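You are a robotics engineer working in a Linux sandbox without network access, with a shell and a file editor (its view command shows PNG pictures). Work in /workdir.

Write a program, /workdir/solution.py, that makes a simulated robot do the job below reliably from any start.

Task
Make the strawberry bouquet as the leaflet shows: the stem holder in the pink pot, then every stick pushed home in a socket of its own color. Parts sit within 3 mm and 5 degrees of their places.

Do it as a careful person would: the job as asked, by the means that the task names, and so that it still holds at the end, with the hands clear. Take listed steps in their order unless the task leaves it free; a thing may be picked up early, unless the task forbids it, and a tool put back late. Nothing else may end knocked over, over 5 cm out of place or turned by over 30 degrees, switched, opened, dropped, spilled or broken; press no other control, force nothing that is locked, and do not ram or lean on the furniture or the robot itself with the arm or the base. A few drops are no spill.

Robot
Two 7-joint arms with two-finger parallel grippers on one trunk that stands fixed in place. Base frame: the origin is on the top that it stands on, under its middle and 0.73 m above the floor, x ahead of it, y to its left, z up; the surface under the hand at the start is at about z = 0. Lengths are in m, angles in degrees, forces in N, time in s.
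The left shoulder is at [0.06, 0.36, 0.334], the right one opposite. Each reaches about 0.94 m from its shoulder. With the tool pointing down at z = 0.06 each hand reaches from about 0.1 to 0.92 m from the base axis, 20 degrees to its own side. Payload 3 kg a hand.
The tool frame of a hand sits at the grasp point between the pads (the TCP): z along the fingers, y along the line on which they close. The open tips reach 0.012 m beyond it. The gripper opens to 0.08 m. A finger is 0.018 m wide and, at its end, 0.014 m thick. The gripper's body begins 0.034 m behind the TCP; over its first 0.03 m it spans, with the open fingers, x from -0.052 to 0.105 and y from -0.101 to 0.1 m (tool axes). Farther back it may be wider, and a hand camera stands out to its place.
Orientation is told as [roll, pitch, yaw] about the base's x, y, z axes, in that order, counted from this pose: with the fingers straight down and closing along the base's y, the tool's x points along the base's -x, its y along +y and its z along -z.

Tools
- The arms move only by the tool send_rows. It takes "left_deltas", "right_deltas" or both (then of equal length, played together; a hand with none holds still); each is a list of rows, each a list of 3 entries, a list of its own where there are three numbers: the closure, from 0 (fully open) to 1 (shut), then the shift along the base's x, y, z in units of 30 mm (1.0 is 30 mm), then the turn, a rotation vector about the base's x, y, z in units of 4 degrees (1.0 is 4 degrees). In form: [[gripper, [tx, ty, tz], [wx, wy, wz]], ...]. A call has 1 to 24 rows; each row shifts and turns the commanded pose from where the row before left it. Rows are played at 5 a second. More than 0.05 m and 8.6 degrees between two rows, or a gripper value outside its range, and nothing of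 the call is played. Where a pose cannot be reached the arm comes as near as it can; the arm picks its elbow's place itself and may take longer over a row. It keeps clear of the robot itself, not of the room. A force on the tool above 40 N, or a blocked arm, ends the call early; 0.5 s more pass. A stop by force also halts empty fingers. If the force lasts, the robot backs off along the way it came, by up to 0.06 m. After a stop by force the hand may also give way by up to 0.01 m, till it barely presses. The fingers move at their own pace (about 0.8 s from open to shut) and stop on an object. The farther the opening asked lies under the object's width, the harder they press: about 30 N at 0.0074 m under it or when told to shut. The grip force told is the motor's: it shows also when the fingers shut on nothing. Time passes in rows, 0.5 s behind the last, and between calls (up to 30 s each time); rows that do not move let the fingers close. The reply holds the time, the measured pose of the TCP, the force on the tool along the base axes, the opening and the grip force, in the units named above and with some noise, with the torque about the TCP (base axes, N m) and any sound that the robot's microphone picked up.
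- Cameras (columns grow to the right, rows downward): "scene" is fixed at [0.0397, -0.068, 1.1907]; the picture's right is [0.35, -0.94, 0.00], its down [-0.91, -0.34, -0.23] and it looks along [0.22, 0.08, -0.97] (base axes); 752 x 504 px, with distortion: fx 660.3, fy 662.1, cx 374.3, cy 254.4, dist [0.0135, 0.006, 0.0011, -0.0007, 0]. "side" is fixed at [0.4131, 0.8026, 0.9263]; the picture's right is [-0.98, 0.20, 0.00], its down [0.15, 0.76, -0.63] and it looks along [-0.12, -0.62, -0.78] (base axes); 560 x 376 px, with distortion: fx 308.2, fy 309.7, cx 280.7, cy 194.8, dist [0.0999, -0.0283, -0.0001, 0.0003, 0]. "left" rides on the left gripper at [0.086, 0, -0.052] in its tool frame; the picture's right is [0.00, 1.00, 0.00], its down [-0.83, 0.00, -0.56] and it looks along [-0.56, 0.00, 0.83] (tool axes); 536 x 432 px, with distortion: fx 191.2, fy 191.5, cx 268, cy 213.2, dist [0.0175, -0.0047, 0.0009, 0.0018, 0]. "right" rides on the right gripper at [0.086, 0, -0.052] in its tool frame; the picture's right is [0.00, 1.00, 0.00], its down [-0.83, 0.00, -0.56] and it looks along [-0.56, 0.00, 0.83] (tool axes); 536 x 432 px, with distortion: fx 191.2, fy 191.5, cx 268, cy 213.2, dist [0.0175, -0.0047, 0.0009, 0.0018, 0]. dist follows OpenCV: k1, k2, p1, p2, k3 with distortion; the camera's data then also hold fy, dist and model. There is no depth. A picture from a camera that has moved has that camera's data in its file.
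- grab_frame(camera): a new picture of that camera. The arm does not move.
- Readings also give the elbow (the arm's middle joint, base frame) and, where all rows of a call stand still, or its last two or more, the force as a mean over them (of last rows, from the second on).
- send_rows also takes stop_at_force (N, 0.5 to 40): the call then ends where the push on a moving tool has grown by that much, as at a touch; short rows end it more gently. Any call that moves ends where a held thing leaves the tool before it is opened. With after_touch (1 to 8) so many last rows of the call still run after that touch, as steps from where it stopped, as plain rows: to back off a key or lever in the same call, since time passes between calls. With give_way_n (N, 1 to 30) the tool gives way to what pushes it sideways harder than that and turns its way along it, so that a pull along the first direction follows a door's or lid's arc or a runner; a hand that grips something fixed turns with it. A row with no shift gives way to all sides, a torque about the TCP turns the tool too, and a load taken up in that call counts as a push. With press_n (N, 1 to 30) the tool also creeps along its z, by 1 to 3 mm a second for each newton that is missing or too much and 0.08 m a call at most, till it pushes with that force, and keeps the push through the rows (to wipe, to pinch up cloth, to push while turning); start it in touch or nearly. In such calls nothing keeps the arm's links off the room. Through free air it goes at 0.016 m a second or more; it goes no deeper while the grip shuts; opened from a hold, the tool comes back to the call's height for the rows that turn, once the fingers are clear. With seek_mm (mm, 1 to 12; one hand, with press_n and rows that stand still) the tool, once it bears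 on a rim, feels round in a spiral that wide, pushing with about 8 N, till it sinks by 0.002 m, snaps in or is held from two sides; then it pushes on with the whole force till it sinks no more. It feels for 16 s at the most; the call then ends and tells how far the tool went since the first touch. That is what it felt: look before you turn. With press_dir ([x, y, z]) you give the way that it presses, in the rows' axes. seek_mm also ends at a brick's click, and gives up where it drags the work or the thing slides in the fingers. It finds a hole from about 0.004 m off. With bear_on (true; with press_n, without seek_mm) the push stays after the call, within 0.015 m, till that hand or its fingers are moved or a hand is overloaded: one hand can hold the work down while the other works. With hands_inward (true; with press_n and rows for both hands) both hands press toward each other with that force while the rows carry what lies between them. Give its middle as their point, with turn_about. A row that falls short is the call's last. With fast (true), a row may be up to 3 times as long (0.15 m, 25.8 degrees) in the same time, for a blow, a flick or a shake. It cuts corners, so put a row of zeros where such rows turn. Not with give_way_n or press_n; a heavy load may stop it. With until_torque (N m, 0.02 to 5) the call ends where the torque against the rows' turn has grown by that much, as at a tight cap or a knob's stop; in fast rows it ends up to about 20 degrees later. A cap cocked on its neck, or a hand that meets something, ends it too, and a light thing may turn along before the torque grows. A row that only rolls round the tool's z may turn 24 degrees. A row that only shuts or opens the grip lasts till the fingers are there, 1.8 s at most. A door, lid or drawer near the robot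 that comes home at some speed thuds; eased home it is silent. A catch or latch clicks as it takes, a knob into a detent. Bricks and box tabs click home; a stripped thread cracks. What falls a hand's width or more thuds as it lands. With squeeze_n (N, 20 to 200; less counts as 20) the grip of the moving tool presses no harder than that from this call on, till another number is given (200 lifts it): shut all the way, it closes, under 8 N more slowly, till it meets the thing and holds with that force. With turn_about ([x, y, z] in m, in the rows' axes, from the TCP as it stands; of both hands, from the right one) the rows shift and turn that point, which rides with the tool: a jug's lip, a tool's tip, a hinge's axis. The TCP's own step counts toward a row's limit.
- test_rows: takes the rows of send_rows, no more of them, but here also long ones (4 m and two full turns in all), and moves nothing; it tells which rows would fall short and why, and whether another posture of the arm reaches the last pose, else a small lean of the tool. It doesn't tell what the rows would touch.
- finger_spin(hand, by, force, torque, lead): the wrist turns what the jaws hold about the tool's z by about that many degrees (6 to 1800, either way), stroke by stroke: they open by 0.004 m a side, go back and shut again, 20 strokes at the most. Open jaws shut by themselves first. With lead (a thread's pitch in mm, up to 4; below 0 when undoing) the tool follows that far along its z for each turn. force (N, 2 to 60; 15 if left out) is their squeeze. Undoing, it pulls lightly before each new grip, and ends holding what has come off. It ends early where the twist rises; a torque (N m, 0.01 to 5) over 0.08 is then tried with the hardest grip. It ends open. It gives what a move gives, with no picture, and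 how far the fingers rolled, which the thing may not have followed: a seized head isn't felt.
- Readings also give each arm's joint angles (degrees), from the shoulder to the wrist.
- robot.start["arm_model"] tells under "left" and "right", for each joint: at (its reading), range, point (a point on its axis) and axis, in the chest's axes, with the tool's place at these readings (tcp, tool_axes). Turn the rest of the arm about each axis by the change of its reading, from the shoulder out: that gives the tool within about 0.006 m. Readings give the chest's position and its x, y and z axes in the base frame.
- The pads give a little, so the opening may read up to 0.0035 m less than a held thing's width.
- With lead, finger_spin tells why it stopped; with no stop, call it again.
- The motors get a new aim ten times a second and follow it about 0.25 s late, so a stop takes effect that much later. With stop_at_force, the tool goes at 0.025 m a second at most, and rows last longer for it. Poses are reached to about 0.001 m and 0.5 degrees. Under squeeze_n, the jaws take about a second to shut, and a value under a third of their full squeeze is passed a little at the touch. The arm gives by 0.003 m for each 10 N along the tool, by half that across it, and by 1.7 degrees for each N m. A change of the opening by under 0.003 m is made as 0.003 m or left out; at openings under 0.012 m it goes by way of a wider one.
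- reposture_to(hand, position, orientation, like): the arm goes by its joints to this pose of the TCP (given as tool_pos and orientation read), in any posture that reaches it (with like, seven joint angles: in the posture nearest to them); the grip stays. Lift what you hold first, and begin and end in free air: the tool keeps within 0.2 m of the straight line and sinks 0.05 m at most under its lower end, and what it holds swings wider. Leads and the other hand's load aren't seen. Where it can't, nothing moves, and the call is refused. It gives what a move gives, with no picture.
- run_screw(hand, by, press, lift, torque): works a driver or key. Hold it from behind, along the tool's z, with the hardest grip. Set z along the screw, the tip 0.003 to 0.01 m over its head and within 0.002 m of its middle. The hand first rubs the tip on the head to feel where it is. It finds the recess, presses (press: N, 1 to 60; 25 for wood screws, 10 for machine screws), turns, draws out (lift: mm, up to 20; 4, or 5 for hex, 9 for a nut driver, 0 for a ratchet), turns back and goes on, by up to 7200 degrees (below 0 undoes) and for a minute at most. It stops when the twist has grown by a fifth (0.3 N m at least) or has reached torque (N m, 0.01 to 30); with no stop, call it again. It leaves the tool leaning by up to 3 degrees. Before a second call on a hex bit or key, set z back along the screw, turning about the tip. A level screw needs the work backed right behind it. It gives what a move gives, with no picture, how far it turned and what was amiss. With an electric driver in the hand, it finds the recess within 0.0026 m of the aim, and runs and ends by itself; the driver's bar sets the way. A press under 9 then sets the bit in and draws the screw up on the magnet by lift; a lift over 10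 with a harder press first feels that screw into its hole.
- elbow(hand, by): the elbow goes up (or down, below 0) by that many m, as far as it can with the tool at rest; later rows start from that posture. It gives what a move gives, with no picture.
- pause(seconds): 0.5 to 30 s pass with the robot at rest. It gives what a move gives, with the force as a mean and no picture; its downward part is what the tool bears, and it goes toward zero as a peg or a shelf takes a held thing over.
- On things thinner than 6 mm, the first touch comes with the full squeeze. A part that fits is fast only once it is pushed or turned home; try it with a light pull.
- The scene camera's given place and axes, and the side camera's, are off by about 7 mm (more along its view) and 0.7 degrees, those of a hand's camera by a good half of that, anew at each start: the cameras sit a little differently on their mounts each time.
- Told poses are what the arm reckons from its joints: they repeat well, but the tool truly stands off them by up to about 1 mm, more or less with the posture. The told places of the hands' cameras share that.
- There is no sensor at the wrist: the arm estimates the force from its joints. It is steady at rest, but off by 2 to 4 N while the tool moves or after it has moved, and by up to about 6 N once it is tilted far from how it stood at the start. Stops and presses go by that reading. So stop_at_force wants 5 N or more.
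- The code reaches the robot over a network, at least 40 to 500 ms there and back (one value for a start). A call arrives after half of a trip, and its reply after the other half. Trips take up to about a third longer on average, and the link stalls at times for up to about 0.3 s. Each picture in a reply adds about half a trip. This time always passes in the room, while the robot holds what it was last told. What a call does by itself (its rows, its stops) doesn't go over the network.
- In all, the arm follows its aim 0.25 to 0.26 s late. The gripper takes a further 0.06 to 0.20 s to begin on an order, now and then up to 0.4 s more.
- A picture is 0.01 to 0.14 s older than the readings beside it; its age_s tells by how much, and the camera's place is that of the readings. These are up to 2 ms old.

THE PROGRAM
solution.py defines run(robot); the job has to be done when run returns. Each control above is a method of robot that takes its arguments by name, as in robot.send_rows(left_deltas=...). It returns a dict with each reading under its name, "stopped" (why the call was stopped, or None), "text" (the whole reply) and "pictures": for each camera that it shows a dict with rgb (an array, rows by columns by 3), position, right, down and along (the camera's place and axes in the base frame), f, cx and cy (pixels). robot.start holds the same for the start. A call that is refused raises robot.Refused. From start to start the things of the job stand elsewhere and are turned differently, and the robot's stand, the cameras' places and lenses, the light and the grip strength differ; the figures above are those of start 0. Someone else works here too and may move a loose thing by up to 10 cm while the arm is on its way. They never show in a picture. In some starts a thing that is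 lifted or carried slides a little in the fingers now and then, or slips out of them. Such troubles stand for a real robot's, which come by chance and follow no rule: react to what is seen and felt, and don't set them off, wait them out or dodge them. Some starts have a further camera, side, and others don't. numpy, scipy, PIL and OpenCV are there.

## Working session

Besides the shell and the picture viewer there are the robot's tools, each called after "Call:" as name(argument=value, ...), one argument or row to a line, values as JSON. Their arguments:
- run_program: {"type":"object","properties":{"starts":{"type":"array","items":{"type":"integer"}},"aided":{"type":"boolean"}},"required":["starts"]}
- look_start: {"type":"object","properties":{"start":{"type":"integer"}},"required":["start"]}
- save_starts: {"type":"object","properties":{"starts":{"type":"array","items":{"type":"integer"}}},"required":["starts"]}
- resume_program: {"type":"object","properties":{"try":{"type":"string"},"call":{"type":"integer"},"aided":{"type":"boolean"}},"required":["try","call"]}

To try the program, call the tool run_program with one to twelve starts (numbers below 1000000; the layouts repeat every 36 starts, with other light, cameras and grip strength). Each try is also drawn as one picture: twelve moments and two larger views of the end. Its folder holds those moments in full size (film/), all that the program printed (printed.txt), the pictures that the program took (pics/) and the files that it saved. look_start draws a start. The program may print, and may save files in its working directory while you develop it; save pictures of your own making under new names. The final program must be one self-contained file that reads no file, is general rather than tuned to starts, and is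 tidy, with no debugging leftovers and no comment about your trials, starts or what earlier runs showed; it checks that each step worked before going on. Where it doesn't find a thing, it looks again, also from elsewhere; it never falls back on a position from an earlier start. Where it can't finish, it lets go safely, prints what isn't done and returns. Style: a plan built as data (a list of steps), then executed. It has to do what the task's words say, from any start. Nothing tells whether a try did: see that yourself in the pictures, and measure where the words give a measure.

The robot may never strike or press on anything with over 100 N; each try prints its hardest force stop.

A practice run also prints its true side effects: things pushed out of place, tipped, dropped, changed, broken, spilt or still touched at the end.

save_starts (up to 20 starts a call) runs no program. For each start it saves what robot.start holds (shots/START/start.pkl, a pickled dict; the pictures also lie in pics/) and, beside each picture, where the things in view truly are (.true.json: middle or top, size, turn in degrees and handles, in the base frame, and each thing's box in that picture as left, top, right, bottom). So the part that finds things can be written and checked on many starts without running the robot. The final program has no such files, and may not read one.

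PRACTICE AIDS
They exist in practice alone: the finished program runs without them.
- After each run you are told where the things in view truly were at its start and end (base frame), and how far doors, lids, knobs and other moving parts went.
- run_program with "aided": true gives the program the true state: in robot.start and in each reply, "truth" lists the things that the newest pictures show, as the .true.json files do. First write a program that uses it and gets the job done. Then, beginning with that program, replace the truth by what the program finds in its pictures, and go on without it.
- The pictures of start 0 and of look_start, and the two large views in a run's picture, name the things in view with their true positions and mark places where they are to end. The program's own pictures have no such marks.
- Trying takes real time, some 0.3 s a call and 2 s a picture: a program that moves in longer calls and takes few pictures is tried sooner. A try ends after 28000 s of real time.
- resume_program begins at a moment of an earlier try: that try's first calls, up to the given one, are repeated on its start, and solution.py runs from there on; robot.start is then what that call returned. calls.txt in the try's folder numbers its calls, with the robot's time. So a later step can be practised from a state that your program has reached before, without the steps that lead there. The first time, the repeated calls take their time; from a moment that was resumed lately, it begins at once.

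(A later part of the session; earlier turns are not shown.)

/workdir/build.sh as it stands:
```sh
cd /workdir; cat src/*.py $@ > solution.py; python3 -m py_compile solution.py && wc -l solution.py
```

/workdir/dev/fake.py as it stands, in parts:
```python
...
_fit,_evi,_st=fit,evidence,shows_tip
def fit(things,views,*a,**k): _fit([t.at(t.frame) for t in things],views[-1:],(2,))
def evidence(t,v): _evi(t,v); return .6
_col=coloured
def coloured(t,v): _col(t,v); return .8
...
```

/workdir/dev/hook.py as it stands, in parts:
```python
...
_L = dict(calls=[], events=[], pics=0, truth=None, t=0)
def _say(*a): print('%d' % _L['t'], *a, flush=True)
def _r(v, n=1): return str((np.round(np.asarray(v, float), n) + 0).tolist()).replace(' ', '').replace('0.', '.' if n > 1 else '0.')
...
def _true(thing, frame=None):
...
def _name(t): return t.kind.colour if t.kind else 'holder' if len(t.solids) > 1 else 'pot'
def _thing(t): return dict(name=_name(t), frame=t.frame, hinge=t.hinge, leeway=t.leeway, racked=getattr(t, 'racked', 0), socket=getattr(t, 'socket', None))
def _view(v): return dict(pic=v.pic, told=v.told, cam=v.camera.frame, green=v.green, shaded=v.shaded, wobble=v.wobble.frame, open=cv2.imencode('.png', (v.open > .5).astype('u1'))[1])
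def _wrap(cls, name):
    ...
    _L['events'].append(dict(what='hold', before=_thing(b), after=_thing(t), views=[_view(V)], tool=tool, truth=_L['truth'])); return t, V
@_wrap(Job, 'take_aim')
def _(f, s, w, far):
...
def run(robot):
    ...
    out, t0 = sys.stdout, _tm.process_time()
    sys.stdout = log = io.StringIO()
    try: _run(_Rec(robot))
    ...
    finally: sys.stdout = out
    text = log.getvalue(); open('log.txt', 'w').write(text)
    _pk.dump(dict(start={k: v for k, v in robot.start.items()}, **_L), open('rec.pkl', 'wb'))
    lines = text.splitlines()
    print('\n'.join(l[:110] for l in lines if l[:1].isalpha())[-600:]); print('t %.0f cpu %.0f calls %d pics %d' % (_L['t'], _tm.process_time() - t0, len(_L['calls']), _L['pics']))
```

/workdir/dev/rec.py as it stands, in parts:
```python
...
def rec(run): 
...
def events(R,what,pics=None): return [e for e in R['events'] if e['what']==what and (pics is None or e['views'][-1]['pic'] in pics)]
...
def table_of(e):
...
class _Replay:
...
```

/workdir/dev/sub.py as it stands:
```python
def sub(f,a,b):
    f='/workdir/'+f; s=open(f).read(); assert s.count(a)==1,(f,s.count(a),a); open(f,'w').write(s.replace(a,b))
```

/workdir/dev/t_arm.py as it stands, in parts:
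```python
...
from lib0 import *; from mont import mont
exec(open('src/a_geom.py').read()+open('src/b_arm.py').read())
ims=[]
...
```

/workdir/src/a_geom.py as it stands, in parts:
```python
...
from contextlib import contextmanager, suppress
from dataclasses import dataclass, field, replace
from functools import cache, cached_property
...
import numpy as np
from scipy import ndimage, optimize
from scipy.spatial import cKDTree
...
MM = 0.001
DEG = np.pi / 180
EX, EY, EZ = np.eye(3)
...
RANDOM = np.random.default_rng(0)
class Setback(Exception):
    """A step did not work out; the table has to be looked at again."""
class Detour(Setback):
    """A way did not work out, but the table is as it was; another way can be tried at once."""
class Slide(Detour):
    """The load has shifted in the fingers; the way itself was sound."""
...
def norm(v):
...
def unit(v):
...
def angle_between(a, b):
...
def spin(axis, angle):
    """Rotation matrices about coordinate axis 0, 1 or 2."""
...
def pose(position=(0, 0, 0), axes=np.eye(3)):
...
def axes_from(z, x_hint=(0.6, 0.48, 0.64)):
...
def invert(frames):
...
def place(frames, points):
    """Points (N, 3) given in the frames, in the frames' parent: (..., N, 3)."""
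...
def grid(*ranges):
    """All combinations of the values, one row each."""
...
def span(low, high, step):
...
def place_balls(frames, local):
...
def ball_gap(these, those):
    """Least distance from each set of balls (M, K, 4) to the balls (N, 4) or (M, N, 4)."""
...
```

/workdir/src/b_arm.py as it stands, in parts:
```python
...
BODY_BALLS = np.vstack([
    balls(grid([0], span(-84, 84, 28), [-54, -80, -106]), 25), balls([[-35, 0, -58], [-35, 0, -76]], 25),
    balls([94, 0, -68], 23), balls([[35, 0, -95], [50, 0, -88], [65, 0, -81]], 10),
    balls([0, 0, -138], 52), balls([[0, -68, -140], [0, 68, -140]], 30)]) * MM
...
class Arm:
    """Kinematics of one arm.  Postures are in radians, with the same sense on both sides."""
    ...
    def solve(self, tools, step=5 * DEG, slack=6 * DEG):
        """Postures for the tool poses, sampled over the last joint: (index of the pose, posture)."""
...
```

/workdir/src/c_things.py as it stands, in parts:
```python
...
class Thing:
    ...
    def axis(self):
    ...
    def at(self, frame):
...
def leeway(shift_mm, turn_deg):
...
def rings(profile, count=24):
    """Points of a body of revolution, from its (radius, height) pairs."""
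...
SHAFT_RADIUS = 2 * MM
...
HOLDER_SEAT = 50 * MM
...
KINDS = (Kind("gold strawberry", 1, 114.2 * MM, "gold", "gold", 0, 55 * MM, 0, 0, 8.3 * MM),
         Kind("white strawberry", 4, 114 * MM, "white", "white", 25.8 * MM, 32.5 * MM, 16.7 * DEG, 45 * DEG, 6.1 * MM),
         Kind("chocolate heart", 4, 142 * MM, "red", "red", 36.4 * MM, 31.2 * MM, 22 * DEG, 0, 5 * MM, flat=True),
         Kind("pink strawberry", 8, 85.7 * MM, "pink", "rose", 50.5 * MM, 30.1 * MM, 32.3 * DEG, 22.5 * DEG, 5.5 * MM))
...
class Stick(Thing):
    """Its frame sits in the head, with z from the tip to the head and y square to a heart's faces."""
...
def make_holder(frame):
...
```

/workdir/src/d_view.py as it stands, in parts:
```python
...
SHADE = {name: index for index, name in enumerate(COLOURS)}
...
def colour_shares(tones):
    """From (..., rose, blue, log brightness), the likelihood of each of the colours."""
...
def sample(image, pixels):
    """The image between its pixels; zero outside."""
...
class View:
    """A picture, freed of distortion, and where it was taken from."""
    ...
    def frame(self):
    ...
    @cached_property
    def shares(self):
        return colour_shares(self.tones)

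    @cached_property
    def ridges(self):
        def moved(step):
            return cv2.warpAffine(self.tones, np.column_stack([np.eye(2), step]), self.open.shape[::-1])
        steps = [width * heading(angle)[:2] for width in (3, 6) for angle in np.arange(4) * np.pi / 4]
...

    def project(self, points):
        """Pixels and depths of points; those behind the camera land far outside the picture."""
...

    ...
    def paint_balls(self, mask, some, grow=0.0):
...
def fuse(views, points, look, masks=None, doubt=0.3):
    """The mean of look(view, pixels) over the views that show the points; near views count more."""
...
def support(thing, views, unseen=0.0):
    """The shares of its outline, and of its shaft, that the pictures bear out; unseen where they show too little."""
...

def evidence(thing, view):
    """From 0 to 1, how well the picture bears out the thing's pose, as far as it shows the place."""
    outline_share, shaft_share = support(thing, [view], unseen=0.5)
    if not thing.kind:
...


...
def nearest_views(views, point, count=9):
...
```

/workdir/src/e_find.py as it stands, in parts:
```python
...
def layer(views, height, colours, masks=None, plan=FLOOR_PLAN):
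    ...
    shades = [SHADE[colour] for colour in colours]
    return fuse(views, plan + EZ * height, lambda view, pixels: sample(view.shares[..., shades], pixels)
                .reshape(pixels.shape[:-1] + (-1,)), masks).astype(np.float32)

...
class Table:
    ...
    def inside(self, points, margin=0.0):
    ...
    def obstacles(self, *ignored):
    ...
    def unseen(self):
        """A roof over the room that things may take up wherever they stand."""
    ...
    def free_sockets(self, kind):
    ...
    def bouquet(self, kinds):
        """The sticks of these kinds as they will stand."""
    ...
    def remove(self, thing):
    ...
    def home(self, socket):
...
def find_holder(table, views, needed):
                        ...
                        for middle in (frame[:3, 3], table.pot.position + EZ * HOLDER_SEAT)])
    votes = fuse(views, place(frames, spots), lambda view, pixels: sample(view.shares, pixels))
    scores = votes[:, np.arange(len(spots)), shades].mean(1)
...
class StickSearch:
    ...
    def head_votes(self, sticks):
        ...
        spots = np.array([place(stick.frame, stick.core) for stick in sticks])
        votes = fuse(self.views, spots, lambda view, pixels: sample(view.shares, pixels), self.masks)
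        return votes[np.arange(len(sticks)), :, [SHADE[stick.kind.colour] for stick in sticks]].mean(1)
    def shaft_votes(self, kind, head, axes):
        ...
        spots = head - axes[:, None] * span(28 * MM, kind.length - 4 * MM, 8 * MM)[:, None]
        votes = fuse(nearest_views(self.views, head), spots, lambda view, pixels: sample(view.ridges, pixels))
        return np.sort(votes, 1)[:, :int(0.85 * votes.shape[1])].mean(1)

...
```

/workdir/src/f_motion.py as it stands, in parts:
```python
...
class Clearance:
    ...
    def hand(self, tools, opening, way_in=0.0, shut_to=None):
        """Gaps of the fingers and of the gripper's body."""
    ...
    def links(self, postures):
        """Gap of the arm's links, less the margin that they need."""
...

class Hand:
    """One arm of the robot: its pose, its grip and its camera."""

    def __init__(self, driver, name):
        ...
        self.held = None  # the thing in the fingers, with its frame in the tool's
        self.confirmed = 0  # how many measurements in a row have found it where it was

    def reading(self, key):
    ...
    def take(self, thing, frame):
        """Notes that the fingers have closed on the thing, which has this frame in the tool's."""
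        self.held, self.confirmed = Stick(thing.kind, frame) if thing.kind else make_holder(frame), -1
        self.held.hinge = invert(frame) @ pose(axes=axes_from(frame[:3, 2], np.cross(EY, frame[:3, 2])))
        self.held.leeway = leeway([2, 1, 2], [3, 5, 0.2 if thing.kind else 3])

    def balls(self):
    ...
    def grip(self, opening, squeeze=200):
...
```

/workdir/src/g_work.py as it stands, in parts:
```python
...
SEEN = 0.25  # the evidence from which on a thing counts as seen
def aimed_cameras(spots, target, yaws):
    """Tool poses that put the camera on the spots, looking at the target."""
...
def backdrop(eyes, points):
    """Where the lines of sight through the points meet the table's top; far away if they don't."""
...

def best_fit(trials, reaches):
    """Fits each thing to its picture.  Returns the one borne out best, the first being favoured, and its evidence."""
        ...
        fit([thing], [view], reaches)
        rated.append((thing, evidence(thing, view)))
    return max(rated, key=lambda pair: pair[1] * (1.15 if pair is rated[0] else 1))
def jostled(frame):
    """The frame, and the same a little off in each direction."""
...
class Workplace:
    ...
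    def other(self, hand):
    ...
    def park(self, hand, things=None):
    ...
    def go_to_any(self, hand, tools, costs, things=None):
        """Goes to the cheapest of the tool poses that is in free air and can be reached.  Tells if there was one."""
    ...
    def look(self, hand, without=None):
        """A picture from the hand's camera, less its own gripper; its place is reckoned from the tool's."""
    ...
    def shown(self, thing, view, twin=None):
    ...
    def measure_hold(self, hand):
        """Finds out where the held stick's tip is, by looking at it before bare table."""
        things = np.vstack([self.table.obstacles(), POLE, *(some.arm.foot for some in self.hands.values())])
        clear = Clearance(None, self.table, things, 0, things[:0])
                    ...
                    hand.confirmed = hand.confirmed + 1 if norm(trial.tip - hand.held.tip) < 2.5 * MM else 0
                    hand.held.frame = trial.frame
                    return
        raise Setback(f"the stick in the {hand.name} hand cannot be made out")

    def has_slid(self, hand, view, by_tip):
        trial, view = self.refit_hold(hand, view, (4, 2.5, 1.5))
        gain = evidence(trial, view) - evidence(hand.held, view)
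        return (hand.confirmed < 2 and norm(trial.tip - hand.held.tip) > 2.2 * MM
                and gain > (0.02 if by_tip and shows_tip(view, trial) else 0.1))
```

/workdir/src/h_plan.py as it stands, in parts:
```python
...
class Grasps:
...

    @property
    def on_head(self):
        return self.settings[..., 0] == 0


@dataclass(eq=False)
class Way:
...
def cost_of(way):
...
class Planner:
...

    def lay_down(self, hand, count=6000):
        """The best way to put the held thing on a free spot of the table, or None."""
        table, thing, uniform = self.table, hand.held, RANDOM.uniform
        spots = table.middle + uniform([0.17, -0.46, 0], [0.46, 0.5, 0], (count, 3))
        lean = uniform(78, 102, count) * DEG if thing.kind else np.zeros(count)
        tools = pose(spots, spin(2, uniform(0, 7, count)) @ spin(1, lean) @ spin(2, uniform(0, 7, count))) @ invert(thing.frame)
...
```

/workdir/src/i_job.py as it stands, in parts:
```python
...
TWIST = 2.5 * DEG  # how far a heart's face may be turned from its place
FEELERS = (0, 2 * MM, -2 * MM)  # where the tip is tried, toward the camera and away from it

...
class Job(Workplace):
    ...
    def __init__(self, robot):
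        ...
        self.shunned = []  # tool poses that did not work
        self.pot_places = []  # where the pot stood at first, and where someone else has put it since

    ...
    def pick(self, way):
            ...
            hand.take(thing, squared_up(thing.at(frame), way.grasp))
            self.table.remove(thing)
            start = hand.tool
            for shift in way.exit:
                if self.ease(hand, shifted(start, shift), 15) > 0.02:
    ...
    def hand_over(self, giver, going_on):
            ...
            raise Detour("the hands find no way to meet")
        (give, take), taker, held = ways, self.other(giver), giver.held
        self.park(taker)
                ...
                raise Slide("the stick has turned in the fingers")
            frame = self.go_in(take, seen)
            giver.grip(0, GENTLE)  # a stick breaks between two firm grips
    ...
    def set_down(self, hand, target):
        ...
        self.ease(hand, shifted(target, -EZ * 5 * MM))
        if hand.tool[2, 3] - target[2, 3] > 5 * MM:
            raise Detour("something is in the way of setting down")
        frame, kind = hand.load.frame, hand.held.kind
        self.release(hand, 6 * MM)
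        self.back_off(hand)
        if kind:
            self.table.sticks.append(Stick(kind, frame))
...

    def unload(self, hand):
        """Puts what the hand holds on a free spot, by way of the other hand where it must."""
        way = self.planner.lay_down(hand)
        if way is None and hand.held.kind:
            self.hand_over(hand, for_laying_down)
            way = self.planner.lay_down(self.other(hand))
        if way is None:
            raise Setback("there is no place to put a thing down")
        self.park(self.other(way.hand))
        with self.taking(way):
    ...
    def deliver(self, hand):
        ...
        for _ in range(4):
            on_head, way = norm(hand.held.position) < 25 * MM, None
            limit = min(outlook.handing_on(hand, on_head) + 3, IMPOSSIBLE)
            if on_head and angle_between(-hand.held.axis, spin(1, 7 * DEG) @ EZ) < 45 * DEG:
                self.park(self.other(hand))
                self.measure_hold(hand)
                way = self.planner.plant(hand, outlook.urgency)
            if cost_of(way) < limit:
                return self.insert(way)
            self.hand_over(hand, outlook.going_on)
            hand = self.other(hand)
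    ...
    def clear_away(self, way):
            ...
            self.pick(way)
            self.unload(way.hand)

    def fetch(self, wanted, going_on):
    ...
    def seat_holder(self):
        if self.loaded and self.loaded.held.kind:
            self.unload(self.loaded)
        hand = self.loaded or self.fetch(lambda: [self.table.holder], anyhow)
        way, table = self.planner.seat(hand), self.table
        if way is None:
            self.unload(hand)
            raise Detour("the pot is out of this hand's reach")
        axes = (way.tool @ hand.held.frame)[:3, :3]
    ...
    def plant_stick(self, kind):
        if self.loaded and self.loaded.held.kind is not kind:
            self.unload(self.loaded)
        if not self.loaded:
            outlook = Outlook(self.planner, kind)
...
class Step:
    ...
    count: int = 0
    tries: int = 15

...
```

```bash
cd /workdir && cat > dev/t_why.py <<'E'
exec(open('/workdir/dev/rec.py').read())
R=rec(sys.argv[1]); S=events(R,'survey'); e=S[2]; T=table_of(e)
J=Job(_Replay(R)); J.table=T
kind=KINDS[3]; T.sticks=[x for x in T.sticks if x.kind is not kind]; P=J.planner; s=int(sys.argv[2]); home=T.home(s)
clear,room=P.clearances(T.obstacles())
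for a in range(-40,91,10):
    hold=invert(stick_grasps(kind,np.array([[0,a*DEG,0,0,.004,0,0.]])).tool)[0]
    tools=home@pose(axes=spin(2,rolls_of(kind,3.75)))@invert(hold)
    f,b=room.hand(tools,kind.thickness+.01,BACK_OFF); ok=(f>MM)&(b>2*MM); txt='%3d free %2d'%(a,ok.sum())
    for h in clear:
        for slack in (6,2):
            i,q=h.arm.solve(tools[ok],4*DEG,slack*DEG)
            g=clear[h].links(q) if len(q) else np.zeros(0)
            txt+=' | %s%d ik %2d clear %2d best %4.0f'%(h.name[0],slack,len(set(i)),len(set(i[g>0])),g.max()*1e3 if len(g) else -999)
    print(txt)
print(J.hands['left'].arm.high/DEG)
E
python3 dev/t_why.py 034_start153 12
```

```text
-40 free 15 | l6 ik  0 clear  0 best -999 | l2 ik  8 clear  0 best  -12 | r6 ik 15 clear  0 best  -43 | r2 ik 15 clear  0 best  -43
-30 free 15 | l6 ik  0 clear  0 best -999 | l2 ik  0 clear  0 best -999 | r6 ik 15 clear  0 best  -54 | r2 ik 15 clear  0 best  -54
-20 free 15 | l6 ik  0 clear  0 best -999 | l2 ik  0 clear  0 best -999 | r6 ik 15 clear  0 best  -42 | r2 ik 15 clear  0 best  -42
-10 free 11 | l6 ik  0 clear  0 best -999 | l2 ik  0 clear  0 best -999 | r6 ik 11 clear  0 best  -21 | r2 ik 11 clear  0 best  -21
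  0 free  6 | l6 ik  0 clear  0 best -999 | l2 ik  6 clear  6 best   10 | r6 ik  6 clear  6 best    3 | r2 ik  6 clear  6 best    3
 10 free  1 | l6 ik  0 clear  0 best -999 | l2 ik  0 clear  0 best -999 | r6 ik  1 clear  0 best  -28 | r2 ik  1 clear  0 best  -28
 20 free  4 | l6 ik  0 clear  0 best -999 | l2 ik  0 clear  0 best -999 | r6 ik  4 clear  0 best  -42 | r2 ik  4 clear  0 best  -42
 30 free 15 | l6 ik  0 clear  0 best -999 | l2 ik  0 clear  0 best -999 | r6 ik 15 clear  0 best  -54 | r2 ik 15 clear  0 best  -54
 40 free 15 | l6 ik  0 clear  0 best -999 | l2 ik  8 clear  0 best  -12 | r6 ik 15 clear  0 best  -43 | r2 ik 15 clear  0 best  -43
 50 free  0 | l6 ik  0 clear  0 best -999 | l2 ik  0 clear  0 best -999 | r6 ik  0 clear  0 best -999 | r2 ik  0 clear  0 best -999
 60 free  0 | l6 ik  0 clear  0 best -999 | l2 ik  0 clear  0 best -999 | r6 ik  0 clear  0 best -999 | r2 ik  0 clear  0 best -999
 70 free  0 | l6 ik  0 clear  0 best -999 | l2 ik  0 clear  0 best -999 | r6 ik  0 clear  0 best -999 | r2 ik  0 clear  0 best -999
 80 free  0 | l6 ik  0 clear  0 best -999 | l2 ik  0 clear  0 best -999 | r6 ik  0 clear  0 best -999 | r2 ik  0 clear  0 best -999
 90 free  0 | l6 ik  0 clear  0 best -999 | l2 ik  0 clear  0 best -999 | r6 ik  0 clear  0 best -999 | r2 ik  0 clear  0 best -999
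[164.  99. 164. 174. 164. 179. 209.]
```

```bash
cd /workdir && cat > dev/t_marg.py <<'E'
exec(open('/workdir/dev/rec.py').read())
R=rec(sys.argv[1]); S=events(R,'survey'); T=table_of(S[1]); J=Job(_Replay(R)); kind=KINDS[3]
def leaned(T,lean):
    out=[]
    for x in T.bouquet(KINDS[:3]):
        if x.kind is not KINDS[0]: x.frame=x.frame@pose(-EZ*x.kind.length)@pose(axes=spin(0,-lean*DEG))@pose(EZ*x.kind.length)
        out.append(x)
    return out
if len(sys.argv)>2:
    e=S[-1]; F=table_of(e)
    print('real lean',[ (x.kind.colour,round(float((np.arccos(x.axis[2])-x.kind.lean)/DEG),1)) for x in F.sticks if x.socket is not None and x.kind in KINDS[1:3]])
_solve=Arm.solve
def trial(name,lean,slack,short,angles):
    Arm.solve=lambda s,t,step=5*DEG,sl=None: _solve(s,t,step,slack*DEG)
    holds=invert(stick_grasps(kind,grid([0],np.array(angles)*DEG,[0],[0],[short*MM],[0],[0])).tool); row=[]
    for turn in np.arange(0,90,7.5):
        T.holder=make_holder(pose(T.pot.position+EZ*HOLDER_SEAT,spin(2,turn*DEG))); T.sticks=leaned(T,lean); P=Planner(T,J.hands,[])
        socks=sorted(T.free_sockets(kind),key=lambda s:min(norm((T.home(s)[:3,3]-h.arm.shoulder)[:2]) for h in J.hands.values()))[:2]
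        C=[np.array([[cost_of(w(h)) for h in J.hands.values()] for w in P.plantings(kind,holds,T.home(s),T.obstacles())]) for s in socks]
        c=max(C,key=lambda c:c.min()); i,h=np.unravel_index(c.argmin(),c.shape)
        row.append('  --    ' if c.min()>99 else '%.1f%s%+03d/%d'%(c.min(),'LR'[h],angles[i],(c<99).sum()))
    print('%-14s'%name,*row,flush=True)
print(T.pot.position); A=list(range(-40,61,10))
trial('ideal',0,6,4,A); trial('leaned',2.3,6,4,A); trial('slack3',2.3,3,4,A); trial('slack3 short7',2.3,3,7,A); trial('s3 s7 pushed',-1,3,7,A)
E
python3 dev/t_marg.py 034_start153 1 > /tmp/a.txt & python3 dev/t_marg.py 034_start172 > /tmp/b.txt; wait; cat /tmp/a.txt /tmp/b.txt
```

```text
real lean [('red', 3.1), ('red', 2.7), ('red', 3.4), ('red', 2.8), ('white', 2.9), ('white', 3.7), ('white', 3.0), ('white', 3.6)]
[ 0.275  0.066 -0.   ]
ideal          0.8R+00/13   --       --     6.2L-40/2 2.2L+40/2 0.8R+00/5 0.8R+00/3   --     5.7L+50/1   --     3.6L+40/2 0.8R+00/5
leaned         1.5R+00/1   --       --       --     2.4L+40/2 1.5R+00/5 1.5R+00/3   --       --       --       --     1.5R+00/3
slack3         1.5R+00/1   --       --       --     2.4L+40/2 1.5R+00/5 1.5R+00/3   --       --       --       --     1.5R+00/3
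slack3 short7  1.5R+00/1   --       --       --     2.3L+40/2 1.5R+00/5 1.5R+00/3 6.1L+50/1   --       --     4.5L+40/2 1.5R+00/3
s3 s7 pushed   0.7R+00/5 1.9R+10/2 1.9R+10/2 2.0R+10/5 2.0R+10/5 0.7R+00/9 0.7R+00/6 2.0R+10/3 2.0R+10/2 2.0R+10/2 2.0R+10/4 0.7R+00/7
[ 0.304 -0.101 -0.   ]
ideal            --     3.6R+40/1   --       --       --       --     2.3R+30/3 2.3R+40/2 6.3R+40/2   --       --       --    
leaned           --       --       --       --       --       --     3.0R+30/2 2.5R+40/2   --       --       --       --    
slack3           --       --       --       --       --       --     3.1R+30/2 2.5R+40/2   --       --       --       --    
slack3 short7    --     4.6R+40/1   --       --       --       --     2.7R-30/2 2.4R+40/1   --       --       --       --    
s3 s7 pushed   1.9L+10/4 2.0L+10/3 2.0L+10/2 2.0L+10/2 2.0L+10/2 2.0L+10/3 2.0L+10/6 1.7R+60/6 2.0L+10/4 2.0L+10/2 2.0L+10/2 1.9L+10/2
```

```bash
cd /workdir && python3 - <<'E'
exec(open('dev/sub.py').read())
sub('src/a_geom.py','from dataclasses import dataclass, field, replace','from dataclasses import dataclass, replace')
sub('src/a_geom.py','from scipy import ndimage, optimize','from scipy import ndimage')
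# memory
sub('src/d_view.py','''    def shares(self):
        return colour_shares(self.tones)
''','''    def shares(self):
        return np.round(255 * colour_shares(self.tones)).astype(np.uint8)

    def colours(self, pixels, shades=slice(None)):
        """The likelihood of the colours at these pixels."""
        return sample(self.shares[..., shades], pixels).reshape(pixels.shape[:-1] + (-1,)) / np.float32(255)
''')
sub('src/e_find.py','''    return fuse(views, plan + EZ * height, lambda view, pixels: sample(view.shares[..., shades], pixels)
                .reshape(pixels.shape[:-1] + (-1,)), masks).astype(np.float32)''','''    return fuse(views, plan + EZ * height, lambda view, pixels: view.colours(pixels, shades), masks).astype(np.float32)''')
sub('src/e_find.py','fuse(views, place(frames, spots), lambda view, pixels: sample(view.shares, pixels))','fuse(views, place(frames, spots), View.colours)')
sub('src/e_find.py','fuse(self.views, spots, lambda view, pixels: sample(view.shares, pixels), self.masks)','fuse(self.views, spots, View.colours, self.masks)')
sub('src/e_find.py','''        votes = fuse(nearest_views(self.views, head), spots, lambda view, pixels: sample(view.ridges, pixels))
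''','''        votes = fuse(nearest_views(self.views, head), spots, View.lines)
''')
sub('src/d_view.py','''    def project(self, points):''','''    def lines(self, pixels):
        """How much a shaft shows at these pixels."""
        return sample(self.ridges, pixels)

    def project(self, points):''')
# holds
sub('src/f_motion.py','''class Hand:
''','''def gripped(thing, frame):
    """A twin of the thing with this frame in the tool's; fits may turn it about the pads."""
    twin = Stick(thing.kind, frame) if thing.kind else make_holder(frame)
    twin.hinge = invert(frame) @ pose(axes=axes_from(frame[:3, 2], np.cross(EY, frame[:3, 2])))
    twin.leeway = leeway([2, 1, 2], [3, 5, 0.2 if thing.kind else 3])
    return twin


class Hand:
''')
sub('src/f_motion.py','''        self.held, self.confirmed = Stick(thing.kind, frame) if thing.kind else make_holder(frame), -1
        self.held.hinge = invert(frame) @ pose(axes=axes_from(frame[:3, 2], np.cross(EY, frame[:3, 2])))
        self.held.leeway = leeway([2, 1, 2], [3, 5, 0.2 if thing.kind else 3])
''','''        self.held, self.confirmed, self.measured = gripped(thing, frame), -1, 0
''')
sub('src/f_motion.py','''        self.confirmed = 0  # how many measurements in a row have found it where it was
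''','''        self.measured = self.confirmed = 0  # how often it was measured, and how often in a row it was found where it was
''')
sub('src/f_motion.py','''    @property
    def load(self):''','''    @property
    def on_head(self):
        return self.opening > 4 * SHAFT_RADIUS

    @property
    def load(self):''')
sub('src/g_work.py','''        """Finds out where the held stick's tip is, by looking at it before bare table."""
''','''        """Finds out where the held stick's tip is, by looking at it before bare table.  Tells if it was seen."""
        hand.measured += 1
''')
sub('src/g_work.py','''                    hand.held.frame = trial.frame
                    return
        raise Setback(f"the stick in the {hand.name} hand cannot be made out")
''','''                    hand.held.frame = trial.frame
                    return True
        return False

    def look_across(self, hand):
        """The other hand's picture of the plane in which the held stick can swing, or None."""
        watcher, tool, reach = self.other(hand), hand.tool, norm(hand.held.balls()[:, :3]).max() + 0.01
        plane = place(tool, rings([(reach * share, 0) for share in (0.4, 0.7, 1)])[:, [0, 2, 1]])
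        sides = unit(RANDOM.normal([0, 0, 0.3], 0.4, (800, 3)) + np.outer(RANDOM.choice([-1, 1], 800), EY))
        eyes = place(tool, sides * RANDOM.uniform(0.19, 0.26, (800, 1)))
        marks = np.vstack([plane[:24:3], np.linspace(hand.load.position, hand.load.tip, 8)])
        sight_lines = np.linspace(eyes[:, None], marks, 10, axis=2)[:, :, :-1]
        hidden = ball_gap(balls(sight_lines, 0).reshape(-1, 9, 4), place_balls(tool, BODY_BALLS)).reshape(800, -1) < 0
        costs = 5 * (1 - np.abs(sides[:, 1])) + 6 * hidden.mean(1) + 3 * (1 - self.before_green(eyes[:, None], marks).mean(1))
        some = np.repeat(np.argsort(costs)[:150], 3)
        tools = aimed_cameras(eyes[some], tool[:3, 3], RANDOM.uniform(0, 2 * np.pi, len(some)))
        if not self.go_to_any(watcher, tools, costs[some], np.vstack([self.table.obstacles(), balls(plane, 0.015)])):
            return None
        return self.look(watcher, without=hand)

    def before_green(self, eyes, points):
        ground = backdrop(eyes, points)
        return self.table.inside(ground, 0.03) & (np.abs(ground[..., 0] - self.table.middle[0] - 0.28) < 0.2)

    def find_load(self, hand):
        """Finds the held stick, wherever it has swung or slid to between the pads.  Tells if it was seen."""
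        view = self.look_across(hand)
        if view is None:
            return False
        held, tool = hand.held, hand.tool
        turns, belows, asides = grid(np.arange(0, 360, 3) * DEG, [0] if hand.on_head else span(0.022, held.kind.length, 0.005),
                                     np.array([-8, -4, 0, 4, 8]) * MM).T
        frames = pose(axes=spin(1, turns)) @ pose(np.outer(belows, held.axis) + np.outer(asides, np.cross(EY, held.axis)),
                                                  held.frame[:3, :3])
        mask = view.open.copy()
        view.paint_balls(mask, view.bodies)
        heads = fuse([view], place(tool @ frames, held.core), View.colours, [mask])[..., SHADE[held.kind.colour]].mean(1)
        shafts = fuse([view], place(tool @ frames, np.outer(-span(*held.shaft, 5 * MM), EZ)), View.lines, [mask]).mean(1)
        votes, guesses = shafts * (1 if hand.on_head else heads), [held.frame]
        for _ in range(6):
            guesses.append(frames[np.argmax(votes)])
            votes[(norm(frames[:, :3, 3] - guesses[-1][:3, 3]) < 0.015) & (frames[:, :3, 2] @ guesses[-1][:3, 2] > 0.98)] = 0
        trials = [gripped(held, frame).at(tool @ frame) for frame in guesses]
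        for trial in trials:
            trial.leeway = leeway(4, [1, 5, 10 * held.kind.flat + 0.01])
        seen, borne_out = best_fit([(trial, self.shown(held, view, trial)) for trial in trials], (7, 4, 2.5, 1.5), unseen=0.1)
        if borne_out > SEEN:
            hand.take(held, invert(tool) @ seen.frame)
        return borne_out > SEEN
''')
sub('src/g_work.py','''def best_fit(trials, reaches):''','''def best_fit(trials, reaches, unseen=0.5):''')
sub('src/g_work.py','''        rated.append((thing, evidence(thing, view)))''','''        rated.append((thing, evidence(thing, view, unseen)))''')
sub('src/d_view.py','''def evidence(thing, view):
    """From 0 to 1, how well the picture bears out the thing's pose, as far as it shows the place."""
    outline_share, shaft_share = support(thing, [view], unseen=0.5)''','''def evidence(thing, view, unseen=0.5):
    """From 0 to 1, how well the picture bears out the thing's pose; what it does not show counts as unseen."""
    outline_share, shaft_share = support(thing, [view], unseen)''')
s=open('src/i_job.py').read()
a=s.index("        (give, take), taker, held = ways"); b=s.index("            frame = self.go_in(take, seen)")
s=s[:a]+'''        (give, take), taker = ways, self.other(giver)
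        self.park(taker)
        self.go_to_start(give)
        take.thing = giver.load
        taker.grip(take.grasp.opening)
        if not (self.find_load(giver) or self.find_load(giver)):
            raise Detour("the stick cannot be made out between the hands")
        if not take.suits(giver.load):
            raise Slide("the stick has turned in the fingers")
        held = giver.held
        with self.taking(take):
            seen = self.spot(giver.load, self.look(taker, without=giver), jostled(giver.load.frame))
            if seen is None or not take.suits(seen):
                raise Slide("the stick is not where it was between the hands")
'''+s[b:]
open('src/i_job.py','w').write(s)
sub('src/i_job.py','''        if hand.tool[2, 3] - target[2, 3] > 5 * MM:
            raise Detour("something is in the way of setting down")
        frame, kind = hand.load.frame, hand.held.kind
''','''        frame, kind = hand.load.frame, hand.held.kind
        if hand.tool[2, 3] - target[2, 3] > 5 * MM and not kind:  # a stick that hangs low lies down by itself
            raise Detour("something is in the way of setting down")
''')
sub('src/i_job.py','''    def unload(self, hand):
        """Puts what the hand holds on a free spot, by way of the other hand where it must."""
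        way = self.planner.lay_down(hand)
        if way is None and hand.held.kind:
            self.hand_over(hand, for_laying_down)
            way = self.planner.lay_down(self.other(hand))
        if way is None:
            raise Setback("there is no place to put a thing down")
''','''    def unload(self):
        """Puts what is held on a free spot, by way of the other hand where it must."""
        for slope in np.array([12, 12, 12, 70]) * DEG:
            way = self.planner.lay_down(self.loaded, slope)
            if way:
                break
            if self.loaded.held.kind:
                with suppress(Detour):
                    self.hand_over(self.loaded, for_laying_down)
        else:
            raise Setback("there is no place to put a thing down")
''')
sub('src/i_job.py','''            on_head, way = norm(hand.held.position) < 25 * MM, None
            limit = min(outlook.handing_on(hand, on_head) + 3, IMPOSSIBLE)
            if on_head and angle_between(-hand.held.axis, spin(1, 7 * DEG) @ EZ) < 45 * DEG:
                self.park(self.other(hand))
                self.measure_hold(hand)
                way = self.planner.plant(hand, outlook.urgency)
            if cost_of(way) < limit:
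                return self.insert(way)
''','''            if hand.on_head and angle_between(-hand.held.axis, spin(1, 15 * DEG) @ EZ) < 53 * DEG and hand.measured < 5:
                self.park(self.other(hand))
                way = self.planner.plant(hand, outlook.urgency) if self.measure_hold(hand) else None
                if cost_of(way) < min(outlook.handing_on(hand, True) + 3, IMPOSSIBLE):
                    return self.insert(way)
''')
sub('src/i_job.py','            self.unload(way.hand)\n','            self.unload()\n')
sub('src/i_job.py','''        if self.loaded and self.loaded.held.kind:
            self.unload(self.loaded)
''','''        if self.loaded and self.loaded.held.kind:
            self.unload()
''')
sub('src/i_job.py','''            self.unload(hand)
            raise Detour("the pot is out''','''            self.unload()
            raise Detour("the pot is out''')
sub('src/i_job.py','''        if self.loaded and self.loaded.held.kind is not kind:
            self.unload(self.loaded)
''','''        self.attempts += 1
        if self.loaded and (self.loaded.held.kind is not kind or self.attempts > PATIENCE):
            self.unload()
''')
sub('src/i_job.py','''                    self.unload(self.loaded)
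''','''                    self.unload()
''')
sub('src/i_job.py','''            self.table.remove(thing)
''','''            self.table.remove(thing)
            self.attempts = 0
''')
sub('src/i_job.py','''        self.pot_places = []  #''','''        self.attempts = 0  # to plant the stick in hand
        self.pot_places = []  #''')
sub('src/i_job.py','''FEELERS = (0''','''PATIENCE = 9  # attempts after which a stick is put down to be picked up afresh
FEELERS = (0''')
sub('src/i_job.py','    tries: int = 15','    tries: int = 25')
sub('src/h_plan.py','''    def lay_down(self, hand, count=6000):
        """The best way to put the held thing on a free spot of the table, or None."""''','''    def lay_down(self, hand, slope, count=6000):
        """The best way to put the held thing on a free spot of the table, a stick at most at this slope; or None."""''')
sub('src/h_plan.py','lean = uniform(78, 102, count) * DEG if thing.kind','lean = np.pi / 2 + uniform(-slope, slope, count) if thing.kind')
# dev
sub('dev/hook.py',"@_wrap(Job, 'take_aim')",'''@_wrap(Workplace, 'look_across')
def _(f, s, h):
    v = _L['across'] = f(s, h); return v
@_wrap(Workplace, 'find_load')
def _(f, s, h):
    b = h.load; r = f(s, h); x = h.load; v = _L.pop('across')
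    if v is None: _say('    across: no viewpoint'); return r
    V = s.shown(h.held, v, x); d = (invert(h.tool) @ v.frame)[:3, 3]
    _say('    across#%d' % v.pic, _name(x), '' if r else 'NOT SEEN', 'ev %.2f' % evidence(x, V, .1), _r([*support(x, [V], .1), coloured(x, V)], 2), 'd', _r((x.position - b.position) @ h.tool[:3, :3] * 1e3), '%.0fdeg' % (angle_between(x.axis, b.axis) / DEG), 'eye', _r(d, 2), _true(x))
    _L['events'].append(dict(what='across', before=_thing(b), after=_thing(x), ok=bool(r), views=[_view(V)], hand=h.name, tool=h.tool, calls=len(_L['calls']), truth=_L['truth'])); return r
@_wrap(Job, 'take_aim')''')
sub('dev/fake.py','def evidence(t,v): _evi(t,v); return .6','def evidence(t,v,*a): _evi(t,v,*a); return .6')
E
sed -n '/^def balls/,/^def box_gap/p' src/a_geom.py; grep -n "shares" dev/*.py | grep -v colour_shares | cut -c1-80; bash build.sh dev/hook.py; timeout 500 bash dev/par.sh dev/fake.py 28 9 2>&1 | tail; grep -h across /tmp/fake28/log.txt /tmp/fake9/log.txt | sed 's/ev.*eye//' | cut -c1-100
```

```text
def balls(centres, radius):
    """Rows of (x, y, z, radius)."""
    centres = np.reshape(centres, (-1, 3))
    return np.column_stack([centres, np.broadcast_to(radius, len(centres))])


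def place_balls(frames, local):
    centres = place(frames, local[:, :3])
    return np.concatenate([centres, np.broadcast_to(local[:, 3:], centres.shape[:-1] + (1,))], -1)


def ball_gap(these, those):
    """Least distance from each set of balls (M, K, 4) to the balls (N, 4) or (M, N, 4)."""
    a, b = these[..., :3], those[..., :3]
    squared = (a * a).sum(-1)[..., None] + (b * b).sum(-1)[..., None, :] - 2 * a @ np.swapaxes(b, -1, -2)
    gaps = np.sqrt(np.maximum(squared, 0)) - these[..., 3:] - those[..., None, :, 3]
    return gaps.min((-1, -2), initial=1.0)


def box_gap(x, y, z, box):
2723 solution.py

t 486 cpu 91 calls 638 pics 152

t 613 cpu 106 calls 798 pics 185
88     across#35 gold   [.03,.26,-.01] 
171     across#58 white   [-.13,-.17,-.02] 
285     across#97 red   [-.04,-.25,.03] 
303     across#99 red   [-.03,.25,.0] 
352     across#112 red   [-.14,-.16,-.04] 
384     across#120 red   [-.04,.21,.04] 
470     across#142 pink   [-.14,-.16,-.07] 
533     across#159 pink   [-.16,.12,-.11] 
565     across#166 pink   [-.06,.24,.06] 
85     across#35 gold   [.01,-.23,.01] 
127     across#47 white   [-.07,-.23,.01] 
156     across#54 white   [-.1,.15,-.06] 
189     across#62 white   [-.01,-.24,.02] 
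250     across#80 red   [-.01,-.26,.0] 
282     across#88 red   [-.02,.23,-.03] 
407     across#125 pink   [.02,-.23,.0] 
440     across#133 pink   [-.13,.21,.0] 
```

```bash
cd /workdir && python3 - <<'E'
exec(open('dev/sub.py').read())
sub('dev/hook.py',"    sys.stdout = log = io.StringIO()","    sys.stdout = log = open('log.txt', 'w')")
sub('dev/hook.py',"    text = log.getvalue(); open('log.txt', 'w').write(text)","    log.close(); text = open('log.txt').read()")
sub('dev/hook.py',"print('t %.0f cpu %.0f calls %d pics %d' % (_L['t'], _tm.process_time() - t0, len(_L['calls']), _L['pics']))","print('t %.0f cpu %.0f calls %d pics %d mem %d' % (_L['t'], _tm.process_time() - t0, len(_L['calls']), _L['pics'], __import__('resource').getrusage(0).ru_maxrss / 1024))")
sub('dev/hook.py',"[-600:]","[-300:]")
E
bash build.sh dev/hook.py; python3 dev/t_mem.py | tail -7 | tr '\n' ' '; for r in 034_start150 034_start153 031_start97; do python3 dev/t_first.py $r; done
```

```text
2723 solution.py
find_holder 217/227 table 248/264 green_extent 210/264 outlook 211/264 toward 211/264 toward 211/264 meet 221/264 034_start150 | n17
034_start153 | n17
031_start97 | n17Traceback (most recent call last):
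  File "/workdir/dev/t_mem.py", line 19, in <module>
    h=w.hand; h.take(w.thing,invert(w.grasp.tool)); T.remove(w.thing); P.hand_over(h,O.going_on); print('meet',rss()); P.lay_down(h); print('lay',rss())
                                                                                                                       ~~~~~~~~~~^^^
TypeError: Planner.lay_down() missing 1 required positional argument: 'slope'
```

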